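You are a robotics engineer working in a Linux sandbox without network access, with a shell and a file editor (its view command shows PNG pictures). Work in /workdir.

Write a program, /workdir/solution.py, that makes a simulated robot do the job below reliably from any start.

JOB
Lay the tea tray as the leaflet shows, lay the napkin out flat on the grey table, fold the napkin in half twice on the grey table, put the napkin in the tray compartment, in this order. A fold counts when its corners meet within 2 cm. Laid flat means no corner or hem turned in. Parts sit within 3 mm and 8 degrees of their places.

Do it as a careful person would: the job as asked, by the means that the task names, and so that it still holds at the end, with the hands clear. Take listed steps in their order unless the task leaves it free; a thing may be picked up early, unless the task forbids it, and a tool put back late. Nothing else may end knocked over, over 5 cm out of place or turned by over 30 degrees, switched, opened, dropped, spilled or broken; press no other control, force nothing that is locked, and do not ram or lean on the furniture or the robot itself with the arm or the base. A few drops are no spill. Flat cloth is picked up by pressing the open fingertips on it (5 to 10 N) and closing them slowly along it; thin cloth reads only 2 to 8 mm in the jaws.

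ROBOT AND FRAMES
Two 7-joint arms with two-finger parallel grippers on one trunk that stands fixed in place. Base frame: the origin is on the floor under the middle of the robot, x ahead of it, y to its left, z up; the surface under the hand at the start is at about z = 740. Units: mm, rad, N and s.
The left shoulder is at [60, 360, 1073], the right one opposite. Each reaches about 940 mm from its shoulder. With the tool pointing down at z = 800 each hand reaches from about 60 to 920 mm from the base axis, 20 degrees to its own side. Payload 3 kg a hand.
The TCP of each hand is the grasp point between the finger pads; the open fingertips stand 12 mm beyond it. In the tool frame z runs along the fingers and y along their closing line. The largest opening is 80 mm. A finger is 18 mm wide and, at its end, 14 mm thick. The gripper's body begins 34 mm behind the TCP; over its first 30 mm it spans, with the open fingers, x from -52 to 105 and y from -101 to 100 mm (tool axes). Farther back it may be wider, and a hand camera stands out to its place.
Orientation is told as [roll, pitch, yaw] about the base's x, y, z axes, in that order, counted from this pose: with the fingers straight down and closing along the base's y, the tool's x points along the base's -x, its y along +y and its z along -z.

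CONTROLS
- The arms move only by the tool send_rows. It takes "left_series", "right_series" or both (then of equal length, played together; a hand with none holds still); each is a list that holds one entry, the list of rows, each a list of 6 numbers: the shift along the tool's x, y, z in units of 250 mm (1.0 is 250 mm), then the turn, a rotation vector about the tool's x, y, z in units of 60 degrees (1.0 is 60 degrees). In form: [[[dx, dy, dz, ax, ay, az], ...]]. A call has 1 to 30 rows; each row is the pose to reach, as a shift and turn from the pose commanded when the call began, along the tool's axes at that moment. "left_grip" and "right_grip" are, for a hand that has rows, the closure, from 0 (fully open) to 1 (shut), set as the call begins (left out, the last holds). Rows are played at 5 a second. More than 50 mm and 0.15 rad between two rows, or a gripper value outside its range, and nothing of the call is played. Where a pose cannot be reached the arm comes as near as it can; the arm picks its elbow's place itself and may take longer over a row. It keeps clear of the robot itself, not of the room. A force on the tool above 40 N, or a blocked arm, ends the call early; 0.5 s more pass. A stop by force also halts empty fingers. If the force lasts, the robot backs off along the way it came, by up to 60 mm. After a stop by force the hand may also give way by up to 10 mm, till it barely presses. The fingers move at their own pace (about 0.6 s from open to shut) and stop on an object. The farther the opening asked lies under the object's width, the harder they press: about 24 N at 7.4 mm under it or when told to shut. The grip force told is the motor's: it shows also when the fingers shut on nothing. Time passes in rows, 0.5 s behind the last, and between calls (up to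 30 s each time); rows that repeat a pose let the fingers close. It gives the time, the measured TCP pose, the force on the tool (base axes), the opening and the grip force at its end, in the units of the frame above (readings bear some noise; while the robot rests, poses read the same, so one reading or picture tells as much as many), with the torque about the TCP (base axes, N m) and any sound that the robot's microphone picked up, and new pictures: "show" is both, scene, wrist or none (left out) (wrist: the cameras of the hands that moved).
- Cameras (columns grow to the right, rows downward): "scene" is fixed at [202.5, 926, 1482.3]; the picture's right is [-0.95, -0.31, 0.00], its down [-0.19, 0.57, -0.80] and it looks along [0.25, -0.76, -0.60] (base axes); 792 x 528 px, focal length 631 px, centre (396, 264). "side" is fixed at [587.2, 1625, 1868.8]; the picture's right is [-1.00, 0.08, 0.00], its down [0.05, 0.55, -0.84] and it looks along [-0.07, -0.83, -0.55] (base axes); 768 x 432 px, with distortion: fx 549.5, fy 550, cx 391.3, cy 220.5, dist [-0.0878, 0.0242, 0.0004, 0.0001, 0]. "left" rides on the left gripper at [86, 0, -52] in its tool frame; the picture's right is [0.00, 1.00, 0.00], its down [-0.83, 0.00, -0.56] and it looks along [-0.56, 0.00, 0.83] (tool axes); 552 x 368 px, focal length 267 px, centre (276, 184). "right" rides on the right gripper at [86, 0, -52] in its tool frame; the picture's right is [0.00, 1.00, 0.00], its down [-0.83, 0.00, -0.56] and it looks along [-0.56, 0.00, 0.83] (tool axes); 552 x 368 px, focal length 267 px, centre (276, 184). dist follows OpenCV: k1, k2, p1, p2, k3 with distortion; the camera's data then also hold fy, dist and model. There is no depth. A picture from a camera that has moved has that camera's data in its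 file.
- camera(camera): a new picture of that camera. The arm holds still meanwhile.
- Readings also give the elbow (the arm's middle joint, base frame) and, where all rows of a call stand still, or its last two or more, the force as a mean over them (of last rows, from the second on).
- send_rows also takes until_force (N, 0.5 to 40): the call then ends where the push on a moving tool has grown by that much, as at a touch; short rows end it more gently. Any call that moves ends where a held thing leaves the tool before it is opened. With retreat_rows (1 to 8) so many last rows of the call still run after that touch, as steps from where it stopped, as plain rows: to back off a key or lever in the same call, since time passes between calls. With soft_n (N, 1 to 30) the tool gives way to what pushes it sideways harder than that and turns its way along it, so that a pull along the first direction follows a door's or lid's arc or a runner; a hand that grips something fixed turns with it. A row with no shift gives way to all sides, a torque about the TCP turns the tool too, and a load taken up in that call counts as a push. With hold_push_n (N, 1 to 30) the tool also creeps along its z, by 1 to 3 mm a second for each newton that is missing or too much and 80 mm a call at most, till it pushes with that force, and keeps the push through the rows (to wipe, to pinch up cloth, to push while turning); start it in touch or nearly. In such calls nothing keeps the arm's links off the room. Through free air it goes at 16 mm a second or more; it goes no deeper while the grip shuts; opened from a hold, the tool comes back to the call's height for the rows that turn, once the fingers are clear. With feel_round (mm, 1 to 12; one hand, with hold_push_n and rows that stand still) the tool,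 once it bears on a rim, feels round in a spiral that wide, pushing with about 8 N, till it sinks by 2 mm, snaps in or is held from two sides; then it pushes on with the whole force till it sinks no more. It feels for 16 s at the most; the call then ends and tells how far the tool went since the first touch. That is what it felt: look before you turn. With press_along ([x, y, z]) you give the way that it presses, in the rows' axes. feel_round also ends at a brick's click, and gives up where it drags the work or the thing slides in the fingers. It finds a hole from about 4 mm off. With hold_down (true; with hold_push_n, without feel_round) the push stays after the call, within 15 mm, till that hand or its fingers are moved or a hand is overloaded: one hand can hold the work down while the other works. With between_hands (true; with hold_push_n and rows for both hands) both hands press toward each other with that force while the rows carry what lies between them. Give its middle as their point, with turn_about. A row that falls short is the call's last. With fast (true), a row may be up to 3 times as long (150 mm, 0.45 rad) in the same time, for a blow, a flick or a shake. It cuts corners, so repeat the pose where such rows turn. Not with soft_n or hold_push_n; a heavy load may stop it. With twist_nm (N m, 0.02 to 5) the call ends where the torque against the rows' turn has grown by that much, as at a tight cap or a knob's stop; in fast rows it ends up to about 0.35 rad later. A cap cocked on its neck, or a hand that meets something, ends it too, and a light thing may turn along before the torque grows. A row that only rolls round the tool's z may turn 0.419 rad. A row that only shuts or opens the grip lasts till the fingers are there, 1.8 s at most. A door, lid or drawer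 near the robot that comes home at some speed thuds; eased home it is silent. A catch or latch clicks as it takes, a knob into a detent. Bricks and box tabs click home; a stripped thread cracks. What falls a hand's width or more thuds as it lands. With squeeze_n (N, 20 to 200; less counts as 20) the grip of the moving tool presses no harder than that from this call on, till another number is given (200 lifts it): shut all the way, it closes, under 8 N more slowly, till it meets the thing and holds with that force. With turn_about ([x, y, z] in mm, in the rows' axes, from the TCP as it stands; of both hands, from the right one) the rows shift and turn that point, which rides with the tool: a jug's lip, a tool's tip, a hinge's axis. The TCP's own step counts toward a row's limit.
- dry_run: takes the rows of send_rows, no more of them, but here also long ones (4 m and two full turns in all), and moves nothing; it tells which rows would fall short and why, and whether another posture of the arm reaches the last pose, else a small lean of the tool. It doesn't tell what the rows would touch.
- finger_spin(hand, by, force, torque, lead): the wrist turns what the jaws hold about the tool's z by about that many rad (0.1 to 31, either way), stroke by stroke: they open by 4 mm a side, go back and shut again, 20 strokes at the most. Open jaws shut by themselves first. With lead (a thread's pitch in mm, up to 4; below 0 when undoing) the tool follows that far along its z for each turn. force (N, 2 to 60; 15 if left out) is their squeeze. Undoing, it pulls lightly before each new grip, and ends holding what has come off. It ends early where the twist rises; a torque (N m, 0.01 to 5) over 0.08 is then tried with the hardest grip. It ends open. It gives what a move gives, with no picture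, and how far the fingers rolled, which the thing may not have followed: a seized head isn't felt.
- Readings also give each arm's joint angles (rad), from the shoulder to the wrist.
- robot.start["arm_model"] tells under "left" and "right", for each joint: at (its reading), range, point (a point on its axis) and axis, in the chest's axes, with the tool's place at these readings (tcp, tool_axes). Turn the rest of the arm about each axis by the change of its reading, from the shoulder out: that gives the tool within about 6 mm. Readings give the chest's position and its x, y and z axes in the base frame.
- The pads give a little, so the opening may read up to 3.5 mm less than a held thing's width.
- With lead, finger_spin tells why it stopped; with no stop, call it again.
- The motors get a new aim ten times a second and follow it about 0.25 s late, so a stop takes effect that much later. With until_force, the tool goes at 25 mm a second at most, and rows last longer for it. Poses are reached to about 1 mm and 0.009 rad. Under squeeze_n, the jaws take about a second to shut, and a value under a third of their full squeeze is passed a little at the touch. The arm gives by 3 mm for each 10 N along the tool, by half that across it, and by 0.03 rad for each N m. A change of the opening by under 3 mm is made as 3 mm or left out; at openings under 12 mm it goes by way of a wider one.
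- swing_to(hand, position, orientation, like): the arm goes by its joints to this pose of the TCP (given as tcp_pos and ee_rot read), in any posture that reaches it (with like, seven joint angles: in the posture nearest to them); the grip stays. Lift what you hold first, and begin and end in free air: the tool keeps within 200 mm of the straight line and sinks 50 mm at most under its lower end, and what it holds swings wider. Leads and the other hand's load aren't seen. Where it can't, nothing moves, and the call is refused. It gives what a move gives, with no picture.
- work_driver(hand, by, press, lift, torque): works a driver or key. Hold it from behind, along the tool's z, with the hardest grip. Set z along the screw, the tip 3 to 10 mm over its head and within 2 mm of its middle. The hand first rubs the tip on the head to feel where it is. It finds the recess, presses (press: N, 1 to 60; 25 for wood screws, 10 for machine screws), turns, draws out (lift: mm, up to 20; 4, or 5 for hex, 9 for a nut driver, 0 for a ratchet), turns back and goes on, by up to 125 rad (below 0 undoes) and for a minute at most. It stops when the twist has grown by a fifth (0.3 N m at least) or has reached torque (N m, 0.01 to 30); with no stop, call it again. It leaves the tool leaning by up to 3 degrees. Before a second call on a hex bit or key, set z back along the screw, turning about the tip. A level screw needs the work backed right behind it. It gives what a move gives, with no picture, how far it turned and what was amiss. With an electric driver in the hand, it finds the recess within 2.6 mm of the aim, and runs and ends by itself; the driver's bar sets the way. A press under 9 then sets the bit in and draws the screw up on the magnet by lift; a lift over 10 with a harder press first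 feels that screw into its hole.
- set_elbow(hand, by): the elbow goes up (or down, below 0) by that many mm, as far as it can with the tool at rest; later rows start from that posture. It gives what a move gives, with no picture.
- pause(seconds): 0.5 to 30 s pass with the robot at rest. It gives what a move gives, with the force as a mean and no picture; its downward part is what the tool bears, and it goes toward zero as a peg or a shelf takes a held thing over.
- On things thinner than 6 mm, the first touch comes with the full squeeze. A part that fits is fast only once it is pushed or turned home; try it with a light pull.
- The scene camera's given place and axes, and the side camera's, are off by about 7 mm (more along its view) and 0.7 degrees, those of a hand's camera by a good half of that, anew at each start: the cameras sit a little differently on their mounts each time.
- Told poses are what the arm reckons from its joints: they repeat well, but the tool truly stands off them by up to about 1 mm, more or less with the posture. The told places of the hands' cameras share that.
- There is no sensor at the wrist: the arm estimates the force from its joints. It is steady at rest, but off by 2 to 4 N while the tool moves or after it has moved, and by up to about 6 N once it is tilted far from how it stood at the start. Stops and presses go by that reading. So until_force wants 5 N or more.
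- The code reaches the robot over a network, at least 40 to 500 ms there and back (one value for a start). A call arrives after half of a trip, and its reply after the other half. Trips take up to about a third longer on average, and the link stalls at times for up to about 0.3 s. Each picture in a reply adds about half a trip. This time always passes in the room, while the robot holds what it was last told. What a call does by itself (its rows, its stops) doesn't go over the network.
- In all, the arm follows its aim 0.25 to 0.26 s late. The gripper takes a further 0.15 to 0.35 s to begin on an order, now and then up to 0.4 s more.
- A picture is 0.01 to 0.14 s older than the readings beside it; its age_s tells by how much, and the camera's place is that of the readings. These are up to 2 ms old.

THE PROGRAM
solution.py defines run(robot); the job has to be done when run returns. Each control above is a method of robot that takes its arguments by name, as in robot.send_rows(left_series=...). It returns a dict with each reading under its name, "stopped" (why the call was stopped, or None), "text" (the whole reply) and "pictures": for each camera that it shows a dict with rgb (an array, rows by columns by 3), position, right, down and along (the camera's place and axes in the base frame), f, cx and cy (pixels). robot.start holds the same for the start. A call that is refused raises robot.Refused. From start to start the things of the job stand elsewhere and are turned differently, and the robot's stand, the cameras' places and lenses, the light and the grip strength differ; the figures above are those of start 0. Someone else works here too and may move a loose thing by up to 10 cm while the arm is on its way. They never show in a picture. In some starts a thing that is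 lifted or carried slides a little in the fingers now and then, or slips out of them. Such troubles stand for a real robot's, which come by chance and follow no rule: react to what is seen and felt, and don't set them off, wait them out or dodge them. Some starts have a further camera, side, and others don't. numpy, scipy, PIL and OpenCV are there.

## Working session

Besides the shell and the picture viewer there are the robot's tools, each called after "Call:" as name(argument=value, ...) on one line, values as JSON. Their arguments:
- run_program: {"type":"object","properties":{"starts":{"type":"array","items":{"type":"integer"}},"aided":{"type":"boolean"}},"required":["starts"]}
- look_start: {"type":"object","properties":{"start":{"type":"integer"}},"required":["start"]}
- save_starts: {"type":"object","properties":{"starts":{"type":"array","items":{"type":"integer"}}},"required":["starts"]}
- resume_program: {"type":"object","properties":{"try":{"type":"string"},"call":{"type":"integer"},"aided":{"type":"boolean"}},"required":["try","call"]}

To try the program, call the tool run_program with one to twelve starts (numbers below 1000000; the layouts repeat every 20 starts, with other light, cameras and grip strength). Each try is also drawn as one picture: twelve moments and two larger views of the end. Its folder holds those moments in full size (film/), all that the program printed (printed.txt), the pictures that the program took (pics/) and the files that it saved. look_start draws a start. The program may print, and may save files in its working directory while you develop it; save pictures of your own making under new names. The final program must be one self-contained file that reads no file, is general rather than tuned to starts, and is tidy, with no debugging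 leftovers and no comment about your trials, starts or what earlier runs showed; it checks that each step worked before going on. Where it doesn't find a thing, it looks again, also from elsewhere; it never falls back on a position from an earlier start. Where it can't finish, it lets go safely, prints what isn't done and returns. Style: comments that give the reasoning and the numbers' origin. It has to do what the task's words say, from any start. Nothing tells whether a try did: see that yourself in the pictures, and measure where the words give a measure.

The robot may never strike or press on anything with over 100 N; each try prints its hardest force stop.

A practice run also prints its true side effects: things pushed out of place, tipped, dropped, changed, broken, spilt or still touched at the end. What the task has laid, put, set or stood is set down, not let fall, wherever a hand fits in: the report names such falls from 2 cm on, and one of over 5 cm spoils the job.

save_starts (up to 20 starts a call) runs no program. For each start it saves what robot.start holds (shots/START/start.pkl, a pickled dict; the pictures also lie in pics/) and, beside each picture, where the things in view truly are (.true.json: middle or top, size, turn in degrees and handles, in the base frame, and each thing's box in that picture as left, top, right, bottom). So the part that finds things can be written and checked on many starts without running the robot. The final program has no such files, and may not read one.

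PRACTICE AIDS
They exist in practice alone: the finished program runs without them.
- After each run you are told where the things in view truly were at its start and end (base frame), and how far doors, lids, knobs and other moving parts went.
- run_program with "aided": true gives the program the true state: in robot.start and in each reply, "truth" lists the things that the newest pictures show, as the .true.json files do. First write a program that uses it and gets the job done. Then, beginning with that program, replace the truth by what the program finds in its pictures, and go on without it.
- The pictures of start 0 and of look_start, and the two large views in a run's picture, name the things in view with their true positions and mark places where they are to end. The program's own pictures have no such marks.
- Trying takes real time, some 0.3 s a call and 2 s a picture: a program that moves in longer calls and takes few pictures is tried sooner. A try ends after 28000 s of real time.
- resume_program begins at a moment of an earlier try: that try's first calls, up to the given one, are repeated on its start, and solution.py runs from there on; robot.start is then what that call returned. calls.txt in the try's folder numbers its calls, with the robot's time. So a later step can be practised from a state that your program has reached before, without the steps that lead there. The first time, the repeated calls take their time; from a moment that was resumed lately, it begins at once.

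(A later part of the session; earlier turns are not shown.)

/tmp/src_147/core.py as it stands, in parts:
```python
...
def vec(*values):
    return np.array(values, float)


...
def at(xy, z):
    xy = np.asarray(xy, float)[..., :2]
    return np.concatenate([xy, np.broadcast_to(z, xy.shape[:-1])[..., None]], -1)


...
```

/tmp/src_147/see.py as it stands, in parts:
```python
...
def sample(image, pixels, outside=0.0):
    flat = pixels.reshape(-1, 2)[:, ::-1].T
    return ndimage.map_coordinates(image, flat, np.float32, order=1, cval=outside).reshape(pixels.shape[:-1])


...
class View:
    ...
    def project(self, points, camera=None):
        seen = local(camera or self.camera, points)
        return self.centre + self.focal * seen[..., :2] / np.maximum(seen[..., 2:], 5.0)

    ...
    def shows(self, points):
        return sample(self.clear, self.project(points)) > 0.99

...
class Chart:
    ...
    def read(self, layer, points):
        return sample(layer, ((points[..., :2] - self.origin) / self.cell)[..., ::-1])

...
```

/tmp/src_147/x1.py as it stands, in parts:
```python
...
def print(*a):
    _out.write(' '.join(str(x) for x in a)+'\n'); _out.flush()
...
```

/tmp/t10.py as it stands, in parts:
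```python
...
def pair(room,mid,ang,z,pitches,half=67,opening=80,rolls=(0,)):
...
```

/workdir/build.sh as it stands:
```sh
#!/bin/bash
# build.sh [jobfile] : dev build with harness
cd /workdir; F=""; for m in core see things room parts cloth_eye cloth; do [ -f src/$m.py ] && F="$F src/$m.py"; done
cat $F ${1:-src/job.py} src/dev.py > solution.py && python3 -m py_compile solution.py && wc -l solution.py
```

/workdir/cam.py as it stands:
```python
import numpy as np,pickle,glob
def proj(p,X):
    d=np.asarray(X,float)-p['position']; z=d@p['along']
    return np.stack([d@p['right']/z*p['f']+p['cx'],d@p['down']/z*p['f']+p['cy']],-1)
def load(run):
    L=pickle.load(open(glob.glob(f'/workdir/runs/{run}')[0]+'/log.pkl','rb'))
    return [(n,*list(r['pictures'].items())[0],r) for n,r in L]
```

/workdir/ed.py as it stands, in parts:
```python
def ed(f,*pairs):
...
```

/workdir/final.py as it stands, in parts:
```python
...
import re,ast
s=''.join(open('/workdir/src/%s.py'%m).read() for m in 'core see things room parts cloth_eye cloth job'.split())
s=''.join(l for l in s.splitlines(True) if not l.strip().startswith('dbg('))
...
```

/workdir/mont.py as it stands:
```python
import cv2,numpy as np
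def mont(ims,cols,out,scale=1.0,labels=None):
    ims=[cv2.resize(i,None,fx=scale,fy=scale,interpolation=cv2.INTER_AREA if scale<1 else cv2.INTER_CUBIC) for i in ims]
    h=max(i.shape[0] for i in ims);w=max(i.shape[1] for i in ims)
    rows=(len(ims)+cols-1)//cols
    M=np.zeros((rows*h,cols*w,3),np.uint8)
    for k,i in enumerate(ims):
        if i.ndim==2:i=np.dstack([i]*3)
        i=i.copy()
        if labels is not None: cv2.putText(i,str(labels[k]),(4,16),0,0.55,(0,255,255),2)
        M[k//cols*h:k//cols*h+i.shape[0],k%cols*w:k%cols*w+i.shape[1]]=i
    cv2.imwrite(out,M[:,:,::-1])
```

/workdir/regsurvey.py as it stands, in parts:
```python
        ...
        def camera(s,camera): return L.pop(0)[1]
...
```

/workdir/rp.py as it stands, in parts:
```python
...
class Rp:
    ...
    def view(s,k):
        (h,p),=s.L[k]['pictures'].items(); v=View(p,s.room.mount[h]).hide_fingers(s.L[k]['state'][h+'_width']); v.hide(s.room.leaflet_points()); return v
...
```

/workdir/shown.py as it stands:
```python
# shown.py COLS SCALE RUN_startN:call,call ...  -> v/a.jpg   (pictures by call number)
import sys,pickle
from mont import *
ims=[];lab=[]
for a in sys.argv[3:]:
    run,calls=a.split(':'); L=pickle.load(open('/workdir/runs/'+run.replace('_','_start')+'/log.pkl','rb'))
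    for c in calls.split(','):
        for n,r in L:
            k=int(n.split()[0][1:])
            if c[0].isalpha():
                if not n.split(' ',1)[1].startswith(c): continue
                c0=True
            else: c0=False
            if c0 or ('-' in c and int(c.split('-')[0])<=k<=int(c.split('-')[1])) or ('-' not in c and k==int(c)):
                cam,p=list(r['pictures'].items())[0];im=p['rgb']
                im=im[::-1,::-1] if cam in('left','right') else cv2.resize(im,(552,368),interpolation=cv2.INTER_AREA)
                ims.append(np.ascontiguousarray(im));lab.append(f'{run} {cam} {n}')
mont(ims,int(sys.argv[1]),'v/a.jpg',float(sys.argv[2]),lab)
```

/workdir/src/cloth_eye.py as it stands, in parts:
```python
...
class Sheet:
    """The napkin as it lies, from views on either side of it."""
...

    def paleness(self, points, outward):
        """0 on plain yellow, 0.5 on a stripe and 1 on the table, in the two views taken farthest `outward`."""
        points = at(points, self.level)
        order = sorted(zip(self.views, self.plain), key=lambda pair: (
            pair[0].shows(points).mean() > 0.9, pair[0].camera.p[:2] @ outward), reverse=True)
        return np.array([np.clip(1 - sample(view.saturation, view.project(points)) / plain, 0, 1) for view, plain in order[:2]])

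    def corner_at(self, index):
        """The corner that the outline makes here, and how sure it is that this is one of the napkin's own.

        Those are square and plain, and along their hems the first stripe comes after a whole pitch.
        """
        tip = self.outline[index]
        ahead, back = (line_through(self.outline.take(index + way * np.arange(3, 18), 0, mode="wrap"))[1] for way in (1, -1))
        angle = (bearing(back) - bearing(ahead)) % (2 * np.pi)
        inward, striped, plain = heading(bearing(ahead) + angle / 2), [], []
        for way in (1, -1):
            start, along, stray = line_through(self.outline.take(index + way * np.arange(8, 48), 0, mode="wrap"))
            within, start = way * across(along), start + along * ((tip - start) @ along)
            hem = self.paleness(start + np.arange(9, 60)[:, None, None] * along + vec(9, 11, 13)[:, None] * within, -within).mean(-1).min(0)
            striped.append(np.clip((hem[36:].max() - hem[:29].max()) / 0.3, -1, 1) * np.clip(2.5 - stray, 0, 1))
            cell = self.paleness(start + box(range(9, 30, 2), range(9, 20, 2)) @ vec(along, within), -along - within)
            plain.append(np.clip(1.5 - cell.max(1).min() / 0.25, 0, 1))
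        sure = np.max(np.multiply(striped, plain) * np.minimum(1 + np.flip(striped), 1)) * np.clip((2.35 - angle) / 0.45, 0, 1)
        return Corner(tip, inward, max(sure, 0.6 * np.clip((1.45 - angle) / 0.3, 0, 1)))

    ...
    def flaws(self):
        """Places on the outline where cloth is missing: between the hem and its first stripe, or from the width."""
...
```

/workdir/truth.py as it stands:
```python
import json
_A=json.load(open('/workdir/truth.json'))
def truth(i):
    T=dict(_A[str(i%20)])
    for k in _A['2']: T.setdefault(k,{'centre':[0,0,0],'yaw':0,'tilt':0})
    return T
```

```bash
cd /workdir && cat rp.py; cat src/dev.py; ls *.py *.sh; cat sp.sh; ./sp.sh 147 33 34
```

```text
exec(open('/workdir/lay.py').read())
import re
NAMES={TEAPOT:'clay teapot',INFUSER:'tea infuser',LID:'teapot lid',SAUCER:'cup saucer',CUP:'tea cup'}
PARTS={p.name:p for p in NAMES}
class Rp:
    def __init__(s,run,n):
        s.d=f'/workdir/runs/{run}_start{n}'; s.out=open(s.d+'/out.txt').read()
        s.L={int(a.split()[0][1:]):b for a,b in pickle.load(open(s.d+'/log.pkl','rb'))}
        room=s.room=Room(FR()); T=s.T=TR[str(n%20)]
        P=lambda n,dy=0:Pose(at(T[n].get('centre',T[n].get('top')),740),turn(np.radians(T[n]['yaw']+dy)*UP))
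        room.table=P('grey table',-90); room.tray=P('tea tray'); room.leaflet=P('leaflet',90)
        if 'white parts board' not in T: T['white parts board']=next(t for r in s.L.values() for t in r['truth'] or [] if t['name']=='white parts board')
        room.board=P('white parts board',90)
        for l in s.out.split('\n'):
            if l.startswith('MOUNT'): room.mount[l.split()[1]]=vec(*re.search(r'\[(.*?)\]',l).group(1).split())/[1,1,1,57,57,57]
    def view(s,k):
        (h,p),=s.L[k]['pictures'].items(); v=View(p,s.room.mount[h]).hide_fingers(s.L[k]['state'][h+'_width']); v.hide(s.room.leaflet_points()); return v
    def truth(s,k,name):
        for j in sorted(s.L,reverse=True):
            if j<=k:
                for t in s.L[j]['truth'] or []:
                    if t['name']==name: return t
    def events(s,word):
        cams=[]
        for l in s.out.split('\n'):
            if ' camera ' in l: cams.append(int(l.split()[0][1:]))
            if l.startswith(word): yield l,list(cams)
off=lambda *a:''

# ---- dev harness
import pickle as _pk, time as _tm, traceback as _tb
np.set_printoptions(suppress=True,precision=1,linewidth=220)
_out=open('out.txt','w')
def dbg(*a):
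    _out.write(' '.join(('%.3g'%x if abs(x)<100 else '%.1f'%x) if isinstance(x,(float,np.floating)) else str(x) for x in a)+'\n'); _out.flush()
class _Jpg:
    def __init__(s,im): s.b=cv2.imencode('.jpg',im,[cv2.IMWRITE_JPEG_QUALITY,97,cv2.IMWRITE_JPEG_SAMPLING_FACTOR,cv2.IMWRITE_JPEG_SAMPLING_FACTOR_444])[1]
    def __reduce__(s): return eval,("__import__('cv2').imdecode(b,1)",{'b':s.b})
class Spy:
    def __init__(s,robot):
        s._r=robot; s.Refused=robot.Refused; s.log=[]; s.n=0; s.tag=''; s.truth={}
        s.start=robot.start
        if 'left_tcp_pos' not in s.start: s.start=robot.pause(seconds=0.5); s.n+=1
        s.state=s.start; s._t(s.start); s.t0=_tm.time(); s.tl=_tm.process_time()
    def _t(s,r):
        for t in r.get('truth') or []: s.truth[t['name']]=t
    def __getattr__(s,name):
        f=getattr(s._r,name)
        def g(**k):
            cpu=_tm.process_time()-s.tl
            try: r=f(**k)
            except s.Refused as e:
                s.n+=1; dbg('  #%d'%s.n,name,'REFUSED',str(e)[:300]); s.tl=_tm.process_time(); raise
            s.n+=1; s._t(r)
            if 'clock' in r: s.state={a:b for a,b in r.items() if a not in('pictures','truth','text')}
            txt=''
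            if 'clock' in r:
                for h in HANDS:
                    if h+'_series' in k or k.get('hand')==h or name=='pause':
                        txt+=' %s%s%s w%.1f F%s'%(h[0].upper(),np.round(r[h+'_tcp_pos'],1).tolist(),np.round(r[h+'_ee_rot'],2).tolist(),r[h+'_width'],r.get(h+'_mean force',r[h+'_force']))
                txt=txt.replace(', ',',')+' t%.1f'%r['clock']
            ex={a:b for a,b in k.items() if 'series' not in a and a not in('position','orientation')}
            bad={a:b for a,b in r.items() if 'reach' in a or 'short' in a or 'sound' in a or 'heard' in a or 'micro' in a}
            dbg('  #%d'%s.n,name,ex or '',txt,r['stopped'] or '',bad or '','rt%.0f'%(_tm.time()-s.t0),'cpu%.1f'%cpu if cpu>.5 else '')
            for c,p in (r.get('pictures') or {}).items():
                p=dict(p,rgb=_Jpg(p['rgb']))
                s.log.append(('#%d %s'%(s.n,s.tag),{'pictures':{c:p},'state':s.state,'truth':r.get('truth')}))
            s.tl=_tm.process_time()
            return r
        return g
    def nap(s):
        t=s.truth['napkin']; c=np.array(t['own_corners'])
        dbg('NAP',c.astype(int).tolist(),t['lies_open'],t['top_z'],norm(c-np.roll(c,-1,0)),{k:v for k,v in t.items() if k not in('name','centre','corners','own_corners','lies_open','top_z','box')} or ''); return c
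_run=run
def run(robot):
    global SPY
    SPY=Spy(robot)
    try: _run(SPY)
    except Exception:
        dbg(_tb.format_exc()); print(_tb.format_exc()[-80:])
    finally: _pk.dump(SPY.log,open('log.pkl','wb'))
_NAMES={'teapot':'clay teapot','infuser':'tea infuser','lid':'teapot lid','saucer':'cup saucer','cup':'tea cup','tray':'tea tray','board':'white parts board','table':'grey table','leaflet':'leaflet'}
def off(thing,pose):
    if pose is None: return 'none'
    n=thing if isinstance(thing,str) else thing.name; t=SPY.truth.get(_NAMES[n])
    c=pose.p if isinstance(thing,str) else apply(pose,thing.middle)
    y=np.degrees(bearing(pose.R[:,0])); tl=np.degrees(tilt_of(pose))
    if not t: return '@%s y%.0f t%.0f'%(c,y,tl)
    e=c-vec(*t.get('centre',t.get('top')))
    return '@%s err%s'%(c.round().astype(int),e[:2] if isinstance(thing,str) else e)+(' y%.1f/%.0f'%(y,t['yaw']) if n in('teapot','tray','leaflet') else '')+('' if isinstance(thing,str) else ' t%.1f/%.0f'%(tl,t['tilt']))

import os as _os
START=int(_os.getcwd().split('start')[-1]) if 'start' in _os.getcwd() else 0
VARIANT=START//20%2
_NS=[0]
def seen(s,k=4):
    for i in range(1,k+1): SPY.log[-i]=(SPY.log[-i][0].strip()+' top%d.'%_NS[0],SPY.log[-i][1])
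    dbg('SEE',_NS[0],'call',SPY.n,'spread',s.spread,[(k.tip.round().astype(int).tolist(),round(float(k.sure),2)) for k in s.handles]); _NS[0]+=1
    if 'napkin' in SPY.truth:
        c=SPY.last=SPY.nap()
        if 'lead' in SPY.__dict__: dbg(rel())
    return ''
def rel():
    c=np.array(SPY.truth['napkin']['own_corners']); lead=SPY.lead; d=c[:,:2]-c[:,:2].mean(0); D=norm(c[:,None]-c)
    if D.max()>250: return 'REL1 %s %s'%tuple((vec(-lead,across(lead))@(c[a]-c[b])[:2]).round().astype(int).tolist() for a,b in(((1,0),(2,3)) if D[0,1]<D[0,3] else ((3,0),(2,1))))
    if c[:,2].mean()>760 or SPY.truth['napkin']['top_z']>870: return 'HANG %s'%(SPY.truth['napkin']['top_z']-c[:,2]).astype(int).tolist()
    return 'REL back %s side %s max %.0f top %.0f open %s'%((-d@lead).round().astype(int).tolist(),(d@across(lead)).round().astype(int).tolist(),D.max(),SPY.truth['napkin']['top_z'],SPY.truth['napkin']['lies_open'])
def pic(room,h,tag):
    if not SPY.truth or 'lead' not in SPY.__dict__: return ''
    SPY.tag=tag; room.robot.camera(camera=h); SPY.tag=''
    return 'PIC %s w %s %s'%(tag,room.width(h),rel())
def shut(room,paths,spot,lead):
    SPY.lead=lead; [pic(room,h,'shut') for h in paths]
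    d=(np.array(SPY.truth['napkin']['own_corners'])-SPY.last)[:,:2] if SPY.truth else np.zeros((4,2))
    dbg('SHUT0',((SPY.last[:,:2]-fingertips(min((room.pose(h) for h in paths),key=lambda p:norm(p.p-SPY.last.mean(0)))))@lead).round().astype(int).tolist()) if SPY.truth else 0
    return 'SHUT %s off %s w %s draw %s lat %s'%([h[0] for h in paths],[round(float((fingertips(room.pose(h))-spot)@lead),1) for h in paths],[room.width(h) for h in paths],(d@lead).round().astype(int).tolist(),(d@across(lead)).round().astype(int).tolist())
absd.py
bad.sh
build.sh
cam.py
cl.sh
crop.py
ds.py
ed.py
feas.py
final.py
hang.py
lay.py
lg.sh
lib.py
mock.py
mont.py
multi.py
regfind.py
regsurvey.py
rel.sh
rp.py
rr.sh
seq.py
show.py
shown.py
solution.py
sp.sh
stack.py
tipz.py
tops.py
truth.py
vcat.py
why.py
x.sh
zoom.py
#!/bin/bash
# sp.sh RUN starts... : one line per start: spread and action
r=$1; shift; for s in "$@"; do echo -n "$s: "; grep -E '^SEE|^DO |^FAILED|^FOLD 1|passed its' runs/${r}_start$s/out.txt | sed -E '/^FOLD 1/,$d' | sed -E 's/^SEE ([0-9]+) call ([0-9]+) spread 0?([0-9]*\.?[0-9]?[0-9]?).*/\3/; s/^DO ([a-z]+) (.*) [0-9.-]+ \[.(left|right).*/\1\2/; s/np.int64//; s/.*passed its.*/!/; s/^drag//; s/FAILED.*/FAILED/' | tr -d "'(), " | tr '\n' ' '; echo; done
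33: .25 12 .42 01 .60 02 ! .56 13 .63 12 .76 01 .83 pleat11 .89 23 1.01 03 1.01 tweak1 .98 unfurl1 .9 pleat10.65 .97 tweak0 .95 unfurl7 .89 turn .92 
34: .27 23 .38 02 .52 01 .68 02 ! .76 03 .93 01 1 tweak0 1 23 1.03 square 1.04 tweak0 1.02 turn 1.03 03 1.05 turn 1.04 tweak0 1 pleat11 1.03 
```

```bash
cd /workdir && cat lay.py | head -30; cat ed.py; cat > /tmp/p1.py <<'EOF'
from ed import ed
ed('cloth_eye', ('    def paleness(self','    def corner_at'), '''    def paleness(self, points, outward):
        """0 on plain yellow, 0.5 on a stripe and 1 on the table, in the two views from farthest `outward` that show each point."""
        points = at(points, self.level)
        order = sorted(zip(self.views, self.plain), key=lambda pair: -pair[0].camera.p[:2] @ outward)
        shown = np.array([view.shows(points) for view, _ in order])
        pale = shown * np.clip([1 - sample(view.saturation, view.project(points)) / plain for view, plain in order], 0, 1)
        counted = np.cumsum(shown, 0)
        return np.take_along_axis(pale, np.array([np.minimum(counted, rank).argmax(0) for rank in (1, 2)]), 0)

''')
EOF
cp src/cloth_eye.py /tmp/ce_old.py; python3 /tmp/p1.py; sed -n 48,64p src/cloth_eye.py
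```

```text
exec(open('/workdir/lib.py').read())
import json
TR=json.load(open('/workdir/truth.json'))
class FR:
    start={}
def mk(n,stacked=True):
    room=Room(FR()); T=TR[str(n)]
    P=lambda n,dy=0:Pose(at(T[n].get('centre',T[n].get('top')),740),turn(np.radians(T[n]['yaw']+dy)*UP))
    room.table=P('grey table',-90); room.tray=P('tea tray'); room.leaflet=P('leaflet',90); room.board=P('white parts board',90) if 'white parts board' in T else Pose(at(np.mean([T[k]['centre'] for k in ('clay teapot','tea infuser','teapot lid','cup saucer','tea cup')],0),740),np.eye(3))
    for p in (TEAPOT,INFUSER,LID,SAUCER,CUP): room.parts[p]=room.seat(p)
    c=Cloth(room); m=c.choose_place(); return room,c,m,T
def ed(f,*pairs):
    p='/workdir/src/'+f+'.py'; s=open(p).read()
    for a,b in zip(pairs[::2],pairs[1::2]):
        if isinstance(a,tuple):
            i=s.index(a[0]); j=s.index(a[1],i) if a[1] else len(s); s=s[:i]+b+s[j:]
        else:
            assert s.count(a)==1,(s.count(a),a); s=s.replace(a,b)
    open(p,'w').write(s)
        """How much broader or longer it is than a napkin folded exactly; infinite if it has another shape altogether."""
        excess = self.size - FOLDED[folds]
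        return excess.max() if abs(excess).max() < 40 and self.mask.sum() > 0.78 * self.size.prod() else np.inf

    def side(self, way):
        """The middle of the frame's side that looks most that way, and the way it looks."""
        middles = (self.frame + np.roll(self.frame, 1, 0)) / 2
        outward = unit(middles - middles.mean(0))
        return max(zip(middles, outward), key=lambda pair: pair[1] @ way)

    def paleness(self, points, outward):
        """0 on plain yellow, 0.5 on a stripe and 1 on the table, in the two views from farthest `outward` that show each point."""
        points = at(points, self.level)
        order = sorted(zip(self.views, self.plain), key=lambda pair: -pair[0].camera.p[:2] @ outward)
        shown = np.array([view.shows(points) for view, _ in order])
        pale = shown * np.clip([1 - sample(view.saturation, view.project(points)) / plain for view, plain in order], 0, 1)
        counted = np.cumsum(shown, 0)
```

```bash
cd /workdir && cat lib.py; ls runs | grep -E '^(147|144)_' | tr '\n' ' '; cat > regflat.py <<'EOF'
# regflat.py RUN starts... : flaws of each nearly flat look, as logged and as the code now finds
import sys
exec(open('/workdir/rp.py').read())
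for n in sys.argv[2:]:
    r=Rp(sys.argv[1],int(n)); lines=r.out.split('\n'); cams=[]; place=None
    for i,l in enumerate(lines):
        if ' camera ' in l: cams.append(int(l.split()[0][1:]))
        if l.startswith('PLACE'): place=vec(*re.search(r'\[(.*?)\]',l).group(1).split())
        if l.startswith('SEE') and float(l.split()[5])>0.96:
            old=next((x for x in lines[i:i+5] if x.startswith('FLAWS')),'')
            nap=next((x for x in lines[i:i+3] if x.startswith('NAP')),'')
            s=Sheet([r.view(k) for k in cams[-4:]],place); fl=list(s.flaws())
            print(n,l.split()[1],'%.2f'%s.spread,' '.join(nap.split(']]')[1].split()[:2]) if nap else '','old',old[6:].split(')')[0],'new',[(int(f.hem),int(f.width),*f.spot.astype(int).tolist()) for f in sorted(fl,key=lambda f:-max(f[:2]))[:1]],len(fl),[round(float(k.sure),1) for k in s.handles])
EOF
python3 regflat.py 147 33 34 4 22 > /tmp/a.txt & python3 regflat.py 144 66 > /tmp/b.txt; wait; cat /tmp/a.txt /tmp/b.txt
```

```text
# dev: load the src modules into one namespace
import os,glob,pickle
def dbg(*a): pass
for _f in ('core','see','things','room','parts','cloth_eye','cloth'):
    if os.path.exists(f'/workdir/src/{_f}.py'): exec(compile(open(f'/workdir/src/{_f}.py').read(),_f+'.py','exec'))
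from cam import load
from mont import mont
from truth import truth
np.set_printoptions(suppress=True,precision=2,linewidth=220)
def draw(pic,view,items,scale=2,crop=None):
    im=cv2.resize(pic['rgb'],None,fx=scale,fy=scale,interpolation=cv2.INTER_CUBIC)
    for pose,model in items:
        for e in model(view,pose):
            for u in view.project(apply(pose,e.points)):
                if abs(u).max()<2000: cv2.circle(im,tuple(np.round(((u+.5)*scale-.5)*16).astype(int)),16,(0,255,255),-1,cv2.LINE_AA,4)
    return im
144_start60 144_start61 144_start62 144_start63 144_start64 144_start65 144_start66 144_start67 144_start68 144_start69 144_start70 144_start71 147_start13 147_start14 147_start17 147_start2 147_start22 147_start24 147_start33 147_start34 147_start38 147_start4 33 8 1.01 0.95 753.0 old [(37, 0, 629, 93 new [(37, 0, 630, 92)] 28 [-0.0, 1.0, 1.0, 1.0]
33 9 1.01 0.95 752.0 old [(36, 0, 633, 96 new [(36, 0, 632, 95)] 27 [-0.0, 1.0, 1.0, 1.0]
33 10 0.99 0.93 753.0 old [(35, -6, 658, -78 new [(35, 0, 637, 97)] 51 [0.3, 1.0, 1.0, 0.9]
33 12 0.97 0.92 758.0 old [(35, 0, 647, 101 new [(35, 0, 646, 102)] 75 [-0.0, 1.0, 1.0, 0.0]
34 6 1.00 0.94 755.0 old [(35, -3, 712, 111 new [(22, 13, 647, 292)] 31 [0.6, 1.0, 1.0, 1.0]
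34 7 1.00 0.93 753.0 old [(36, -2, 712, 96 new [] 0 [1.0, 0.9, 1.0, 1.0]
34 8 1.03 0.96 748.0 old [(35, -8, 709, 154 new [] 0 [1.0, 1.0, 1.0, 1.0]
34 9 1.04 0.97 747.0 old [(36, -8, 708, 153 new [] 0 [1.0, 1.0, 1.0, 1.0]
34 10 1.01 0.95 752.0 old [(36, -12, 713, 94 new [] 0 [1.0, 1.0, 1.0, 1.0]
34 11 1.03 0.96 749.0 old [(35, -5, 712, 109 new [] 0 [1.0, 1.0, 1.0, 1.0]
34 12 1.05 0.99 747.0 old [(34, -7, 714, 92 new [] 0 [1.0, 1.0, 1.0, 1.0]
34 13 1.04 0.98 749.0 old [(40, -9, 716, 88 new [] 0 [1.0, 1.0, 1.0, 1.0]
34 14 1.00 0.95 756.0 old [(40, -4, 716, 85 new [(0, 10, 684, 284)] 6 [1.0, 1.0, 1.0, 1.0]
34 15 1.03 0.96 747.0 old [(40, -4, 717, 83 new [] 0 [1.0, 1.0, 1.0, 1.0]
4 4 1.02 0.96 746.0 old [] 0 new [] 0 [1.0, 1.0, 1.0, 1.0]
4 5 1.01 0.96 752.0 old [(9, 0, 667, -49 new [(9, 0, 667, -49)] 3 [1.0, 1.0, 1.0, 0.3]
4 6 1.02 0.97 747.0 old [] 0 new [] 0 [1.0, 1.0, 1.0, 0.8]
4 7 1.03 0.97 746.0 old [] 0 new [] 0 [1.0, 1.0, 1.0, 0.9]
4 8 1.05 0.99 745.0 old [] 0 new [] 0 [1.0, 1.0, 1.0, 0.8]
22 9 1.04 0.98 750.0 old [] 0 new [] 0 [1.0, 1.0, 1.0, 1.0]
22 10 1.06 1 749.0 old [] 0 new [] 0 [1.0, 1.0, 1.0, 1.0]
22 13 1.04 0.99 751.0 old [] 0 new [] 0 [1.0, 1.0, 1.0, 1.0]
22 14 1.05 1 749.0 old [] 0 new [] 0 [1.0, 1.0, 1.0, 1.0]
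66 5 0.98 0.94 762.0 old [(37, -9, 273, 172 new [(26, 30, 541, 275)] 87 [0.0, 0.0, 0.6, 1.0]
66 8 0.98 0.92 754.0 old [(40, 0, 292, 295 new [(29, 0, 579, 279)] 95 [-0.0, 1.0, 0.8, 1.0]
66 9 0.98 0.92 754.0 old [(40, 0, 291, 296 new [(29, 0, 578, 279)] 93 [-0.0, 1.0, 1.0, 1.0]
66 10 0.98 0.92 754.0 old [(40, 0, 290, 297 new [(27, 0, 601, 284)] 93 [-0.0, 1.0, 0.8, 1.0]
66 11 0.99 0.92 754.0 old [(40, 0, 289, 291 new [(28, 0, 577, 288)] 84 [-0.0, 1.0, 1.0, 1.0]
66 12 1.01 0.95 755.0 old [(26, 0, 613, 279 new [(26, 0, 613, 279)] 74 [-0.0, 1.0, 1.0, 1.0]
66 13 1.01 0.94 754.0 old [(26, 0, 610, 285 new [(26, 0, 613, 285)] 64 [-0.0, 1.0, 1.0, 1.0]
66 14 0.98 0.93 754.0 old [(40, 0, 327, 311 new [(23, 0, 623, 293)] 88 [-0.0, 1.0, 1.0, 1.0]
66 15 1.01 0.96 753.0 old [(26, 0, 591, 287 new [(26, 0, 592, 287)] 72 [-0.0, 1.0, 0.7, 1.0]
66 19 1.04 0.96 754.0 old [(16, 0, 636, 280 new [(16, 0, 636, 279)] 40 [0.0, 1.0, 1.0, 1.0]
66 20 0.99 0.92 757.0 old [(25, 0, 633, 278 new [(26, 0, 633, 277)] 88 [0.0, 1.0, 1.0, 1.0]
66 21 1.03 0.97 754.0 old [(37, -11, 650, 95 new [(24, 0, 645, 278)] 28 [-0.0, 1.0, 1.0, 1.0]
66 22 1.01 0.95 754.0 old [(36, -11, 654, 93 new [(25, 0, 650, 267)] 36 [0.1, 1.0, 1.0, 1.0]
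66 23 1.03 0.96 753.0 old [(34, -8, 652, 96 new [(19, 0, 647, 276)] 27 [-0.0, 1.0, 1.0, 1.0]
66 24 0.99 0.92 757.0 old [(36, -5, 654, 93 new [(22, 0, 649, 281)] 72 [0.1, 1.0, 1.0, 1.0]
66 28 0.96 0.91 756.0 old [(40, 0, 338, 313 new [(-8, 37, 610, 291)] 71 [0.6, 1.0, 1.0, 0.8]
66 29 0.96 0.91 756.0 old [(-11, 36, 608, 293 new [(-1, 37, 636, 15)] 75 [0.7, 1.0, 1.0, 1.0]
66 34 1.01 0.94 756.0 old [(36, -7, 659, 83 new [(23, 0, 640, 259)] 61 [0.0, 1.0, 1.0, 1.0]
66 35 0.99 0.92 756.0 old [(37, -8, 660, 84 new [(27, 35, 631, 252)] 71 [0.6, 1.0, 1.0, 1.0]
66 36 1.00 0.93 757.0 old [(36, -4, 660, 87 new [(26, 0, 658, 265)] 62 [0.3, 1.0, 1.0, 1.0]
```

```bash
cd /workdir && cat tops.py | head -40; python3 shown.py 4 0.85 147_33:top8. 144_66:top21. 2>&1 | tail -3
```

```text
# tops.py RUN [starts] [sel] [scale] : ortho pictures of the napkin at every 'top' look -> v/a.jpg
import sys,re
exec(open('/workdir/lib.py').read())
def mounts(d):
    m={}
    for l in open(d+'/out.txt'):
        if l.startswith('MOUNT'):
            m[l.split()[1]]=np.array([float(x) for x in re.search(r'\[(.*?)\]',l).group(1).split()])/[1,1,1,57,57,57]
    return m
def pairs(d):
    L=pickle.load(open(d+'/log.pkl','rb')); M=mounts(d); G={}
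    for n,r in L:
        if ' top' in n:
            h,p=list(r['pictures'].items())[0]; t=[t for t in r['truth'] or [] if t['name']=='napkin']
            G.setdefault(n.split(' ',1)[1],[]).append((h,p,r['state'][h+'_width'],t[0] if t else None,n.split()[0]))
    return M,G
def views_of(M,g): return [View(p,M.get(h,np.zeros(6))).hide_fingers(w) for h,p,w,t,n in g]
if __name__=='__main__':
    run=sys.argv[1]; D=sorted(glob.glob(f'/workdir/runs/{run}_start*'),key=lambda d:int(d.split('start')[1]))
    if len(sys.argv)>2 and sys.argv[2]: D=[f'/workdir/runs/{run}_start{s}' for s in sys.argv[2].split(',')]
    sel=sys.argv[3] if len(sys.argv)>3 and sys.argv[3] else ':'; sc=float(sys.argv[4]) if len(sys.argv)>4 else 0.55
    rows=[]
    for d in D:
        M,G=pairs(d); row=[]
        for tag,g in eval('list(G.items())['+sel+']'):
            V=views_of(M,g); t=g[0][3] or g[-1][3]
            big=Chart(vec(500,50),vec(300,450),6.); m=big.points[big.share(V,'yellow',741)>.9]
            mid=np.median(m,0) if len(m) else vec(450,100)
            if t: mid=(vec(*t['corners']).mean(0))[:2] if 'corners' in t else vec(*t['centre'])[:2]
            ch=Chart(mid,vec(215,215),1/sc); ims=[]
            for v in V:
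                px=v.project(at(ch.points,741)).astype(np.float32); ims.append(cv2.remap(v.picture['rgb'],px[...,0],px[...,1],cv2.INTER_CUBIC))
            im=np.ascontiguousarray(np.clip(ims[-1]*(150/np.percentile(ims[-1][...,2],85)),0,255).astype(np.uint8)[::-1,::-1]); N=int(430*sc); im=im[:N,:N].copy()
            if t:
                for k,c in enumerate(t['own_corners']):
                    u=((mid-c[:2]+215)*sc)[::-1].astype(int); cv2.circle(im,tuple(u),2,(255,0,0),-1); cv2.putText(im,str(k)+('^%d'%(c[2]-741) if c[2]>744 else ''),tuple(u+3),0,.35,(200,0,0),1)
            cv2.putText(im,d.split('start')[1]+g[-1][4]+' '+tag[3:]+(' %.2f'%t['lies_open'] if t else ''),(2,11),0,.4,(0,255,255),1)
            row.append(im)
        rows.append(row)
    cols=int(sys.argv[5]) if len(sys.argv)>5 else 0
```

View /workdir/v/a.jpg

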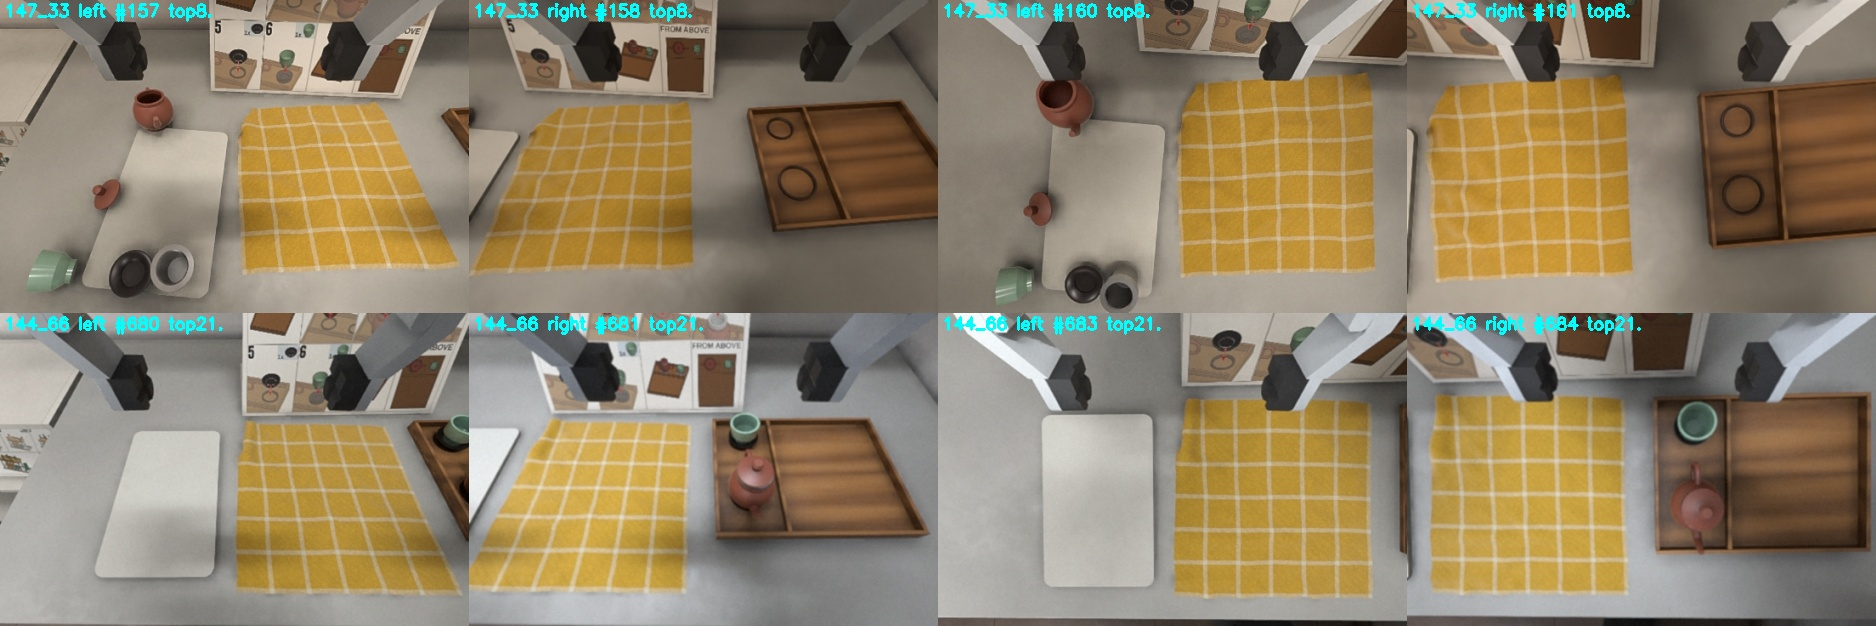

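```bash
cd /workdir && cp -r src /tmp/src_151 && ./build.sh && timeout 400 python3 mock.py 144_60 2>&1 | tail -4 | cut -c1-200
```

```text
2241 solution.py
Not done, nor what comes after it: the teapot is not in its place: the tea tray is not to be seen
calls 49 time 54 ok
```

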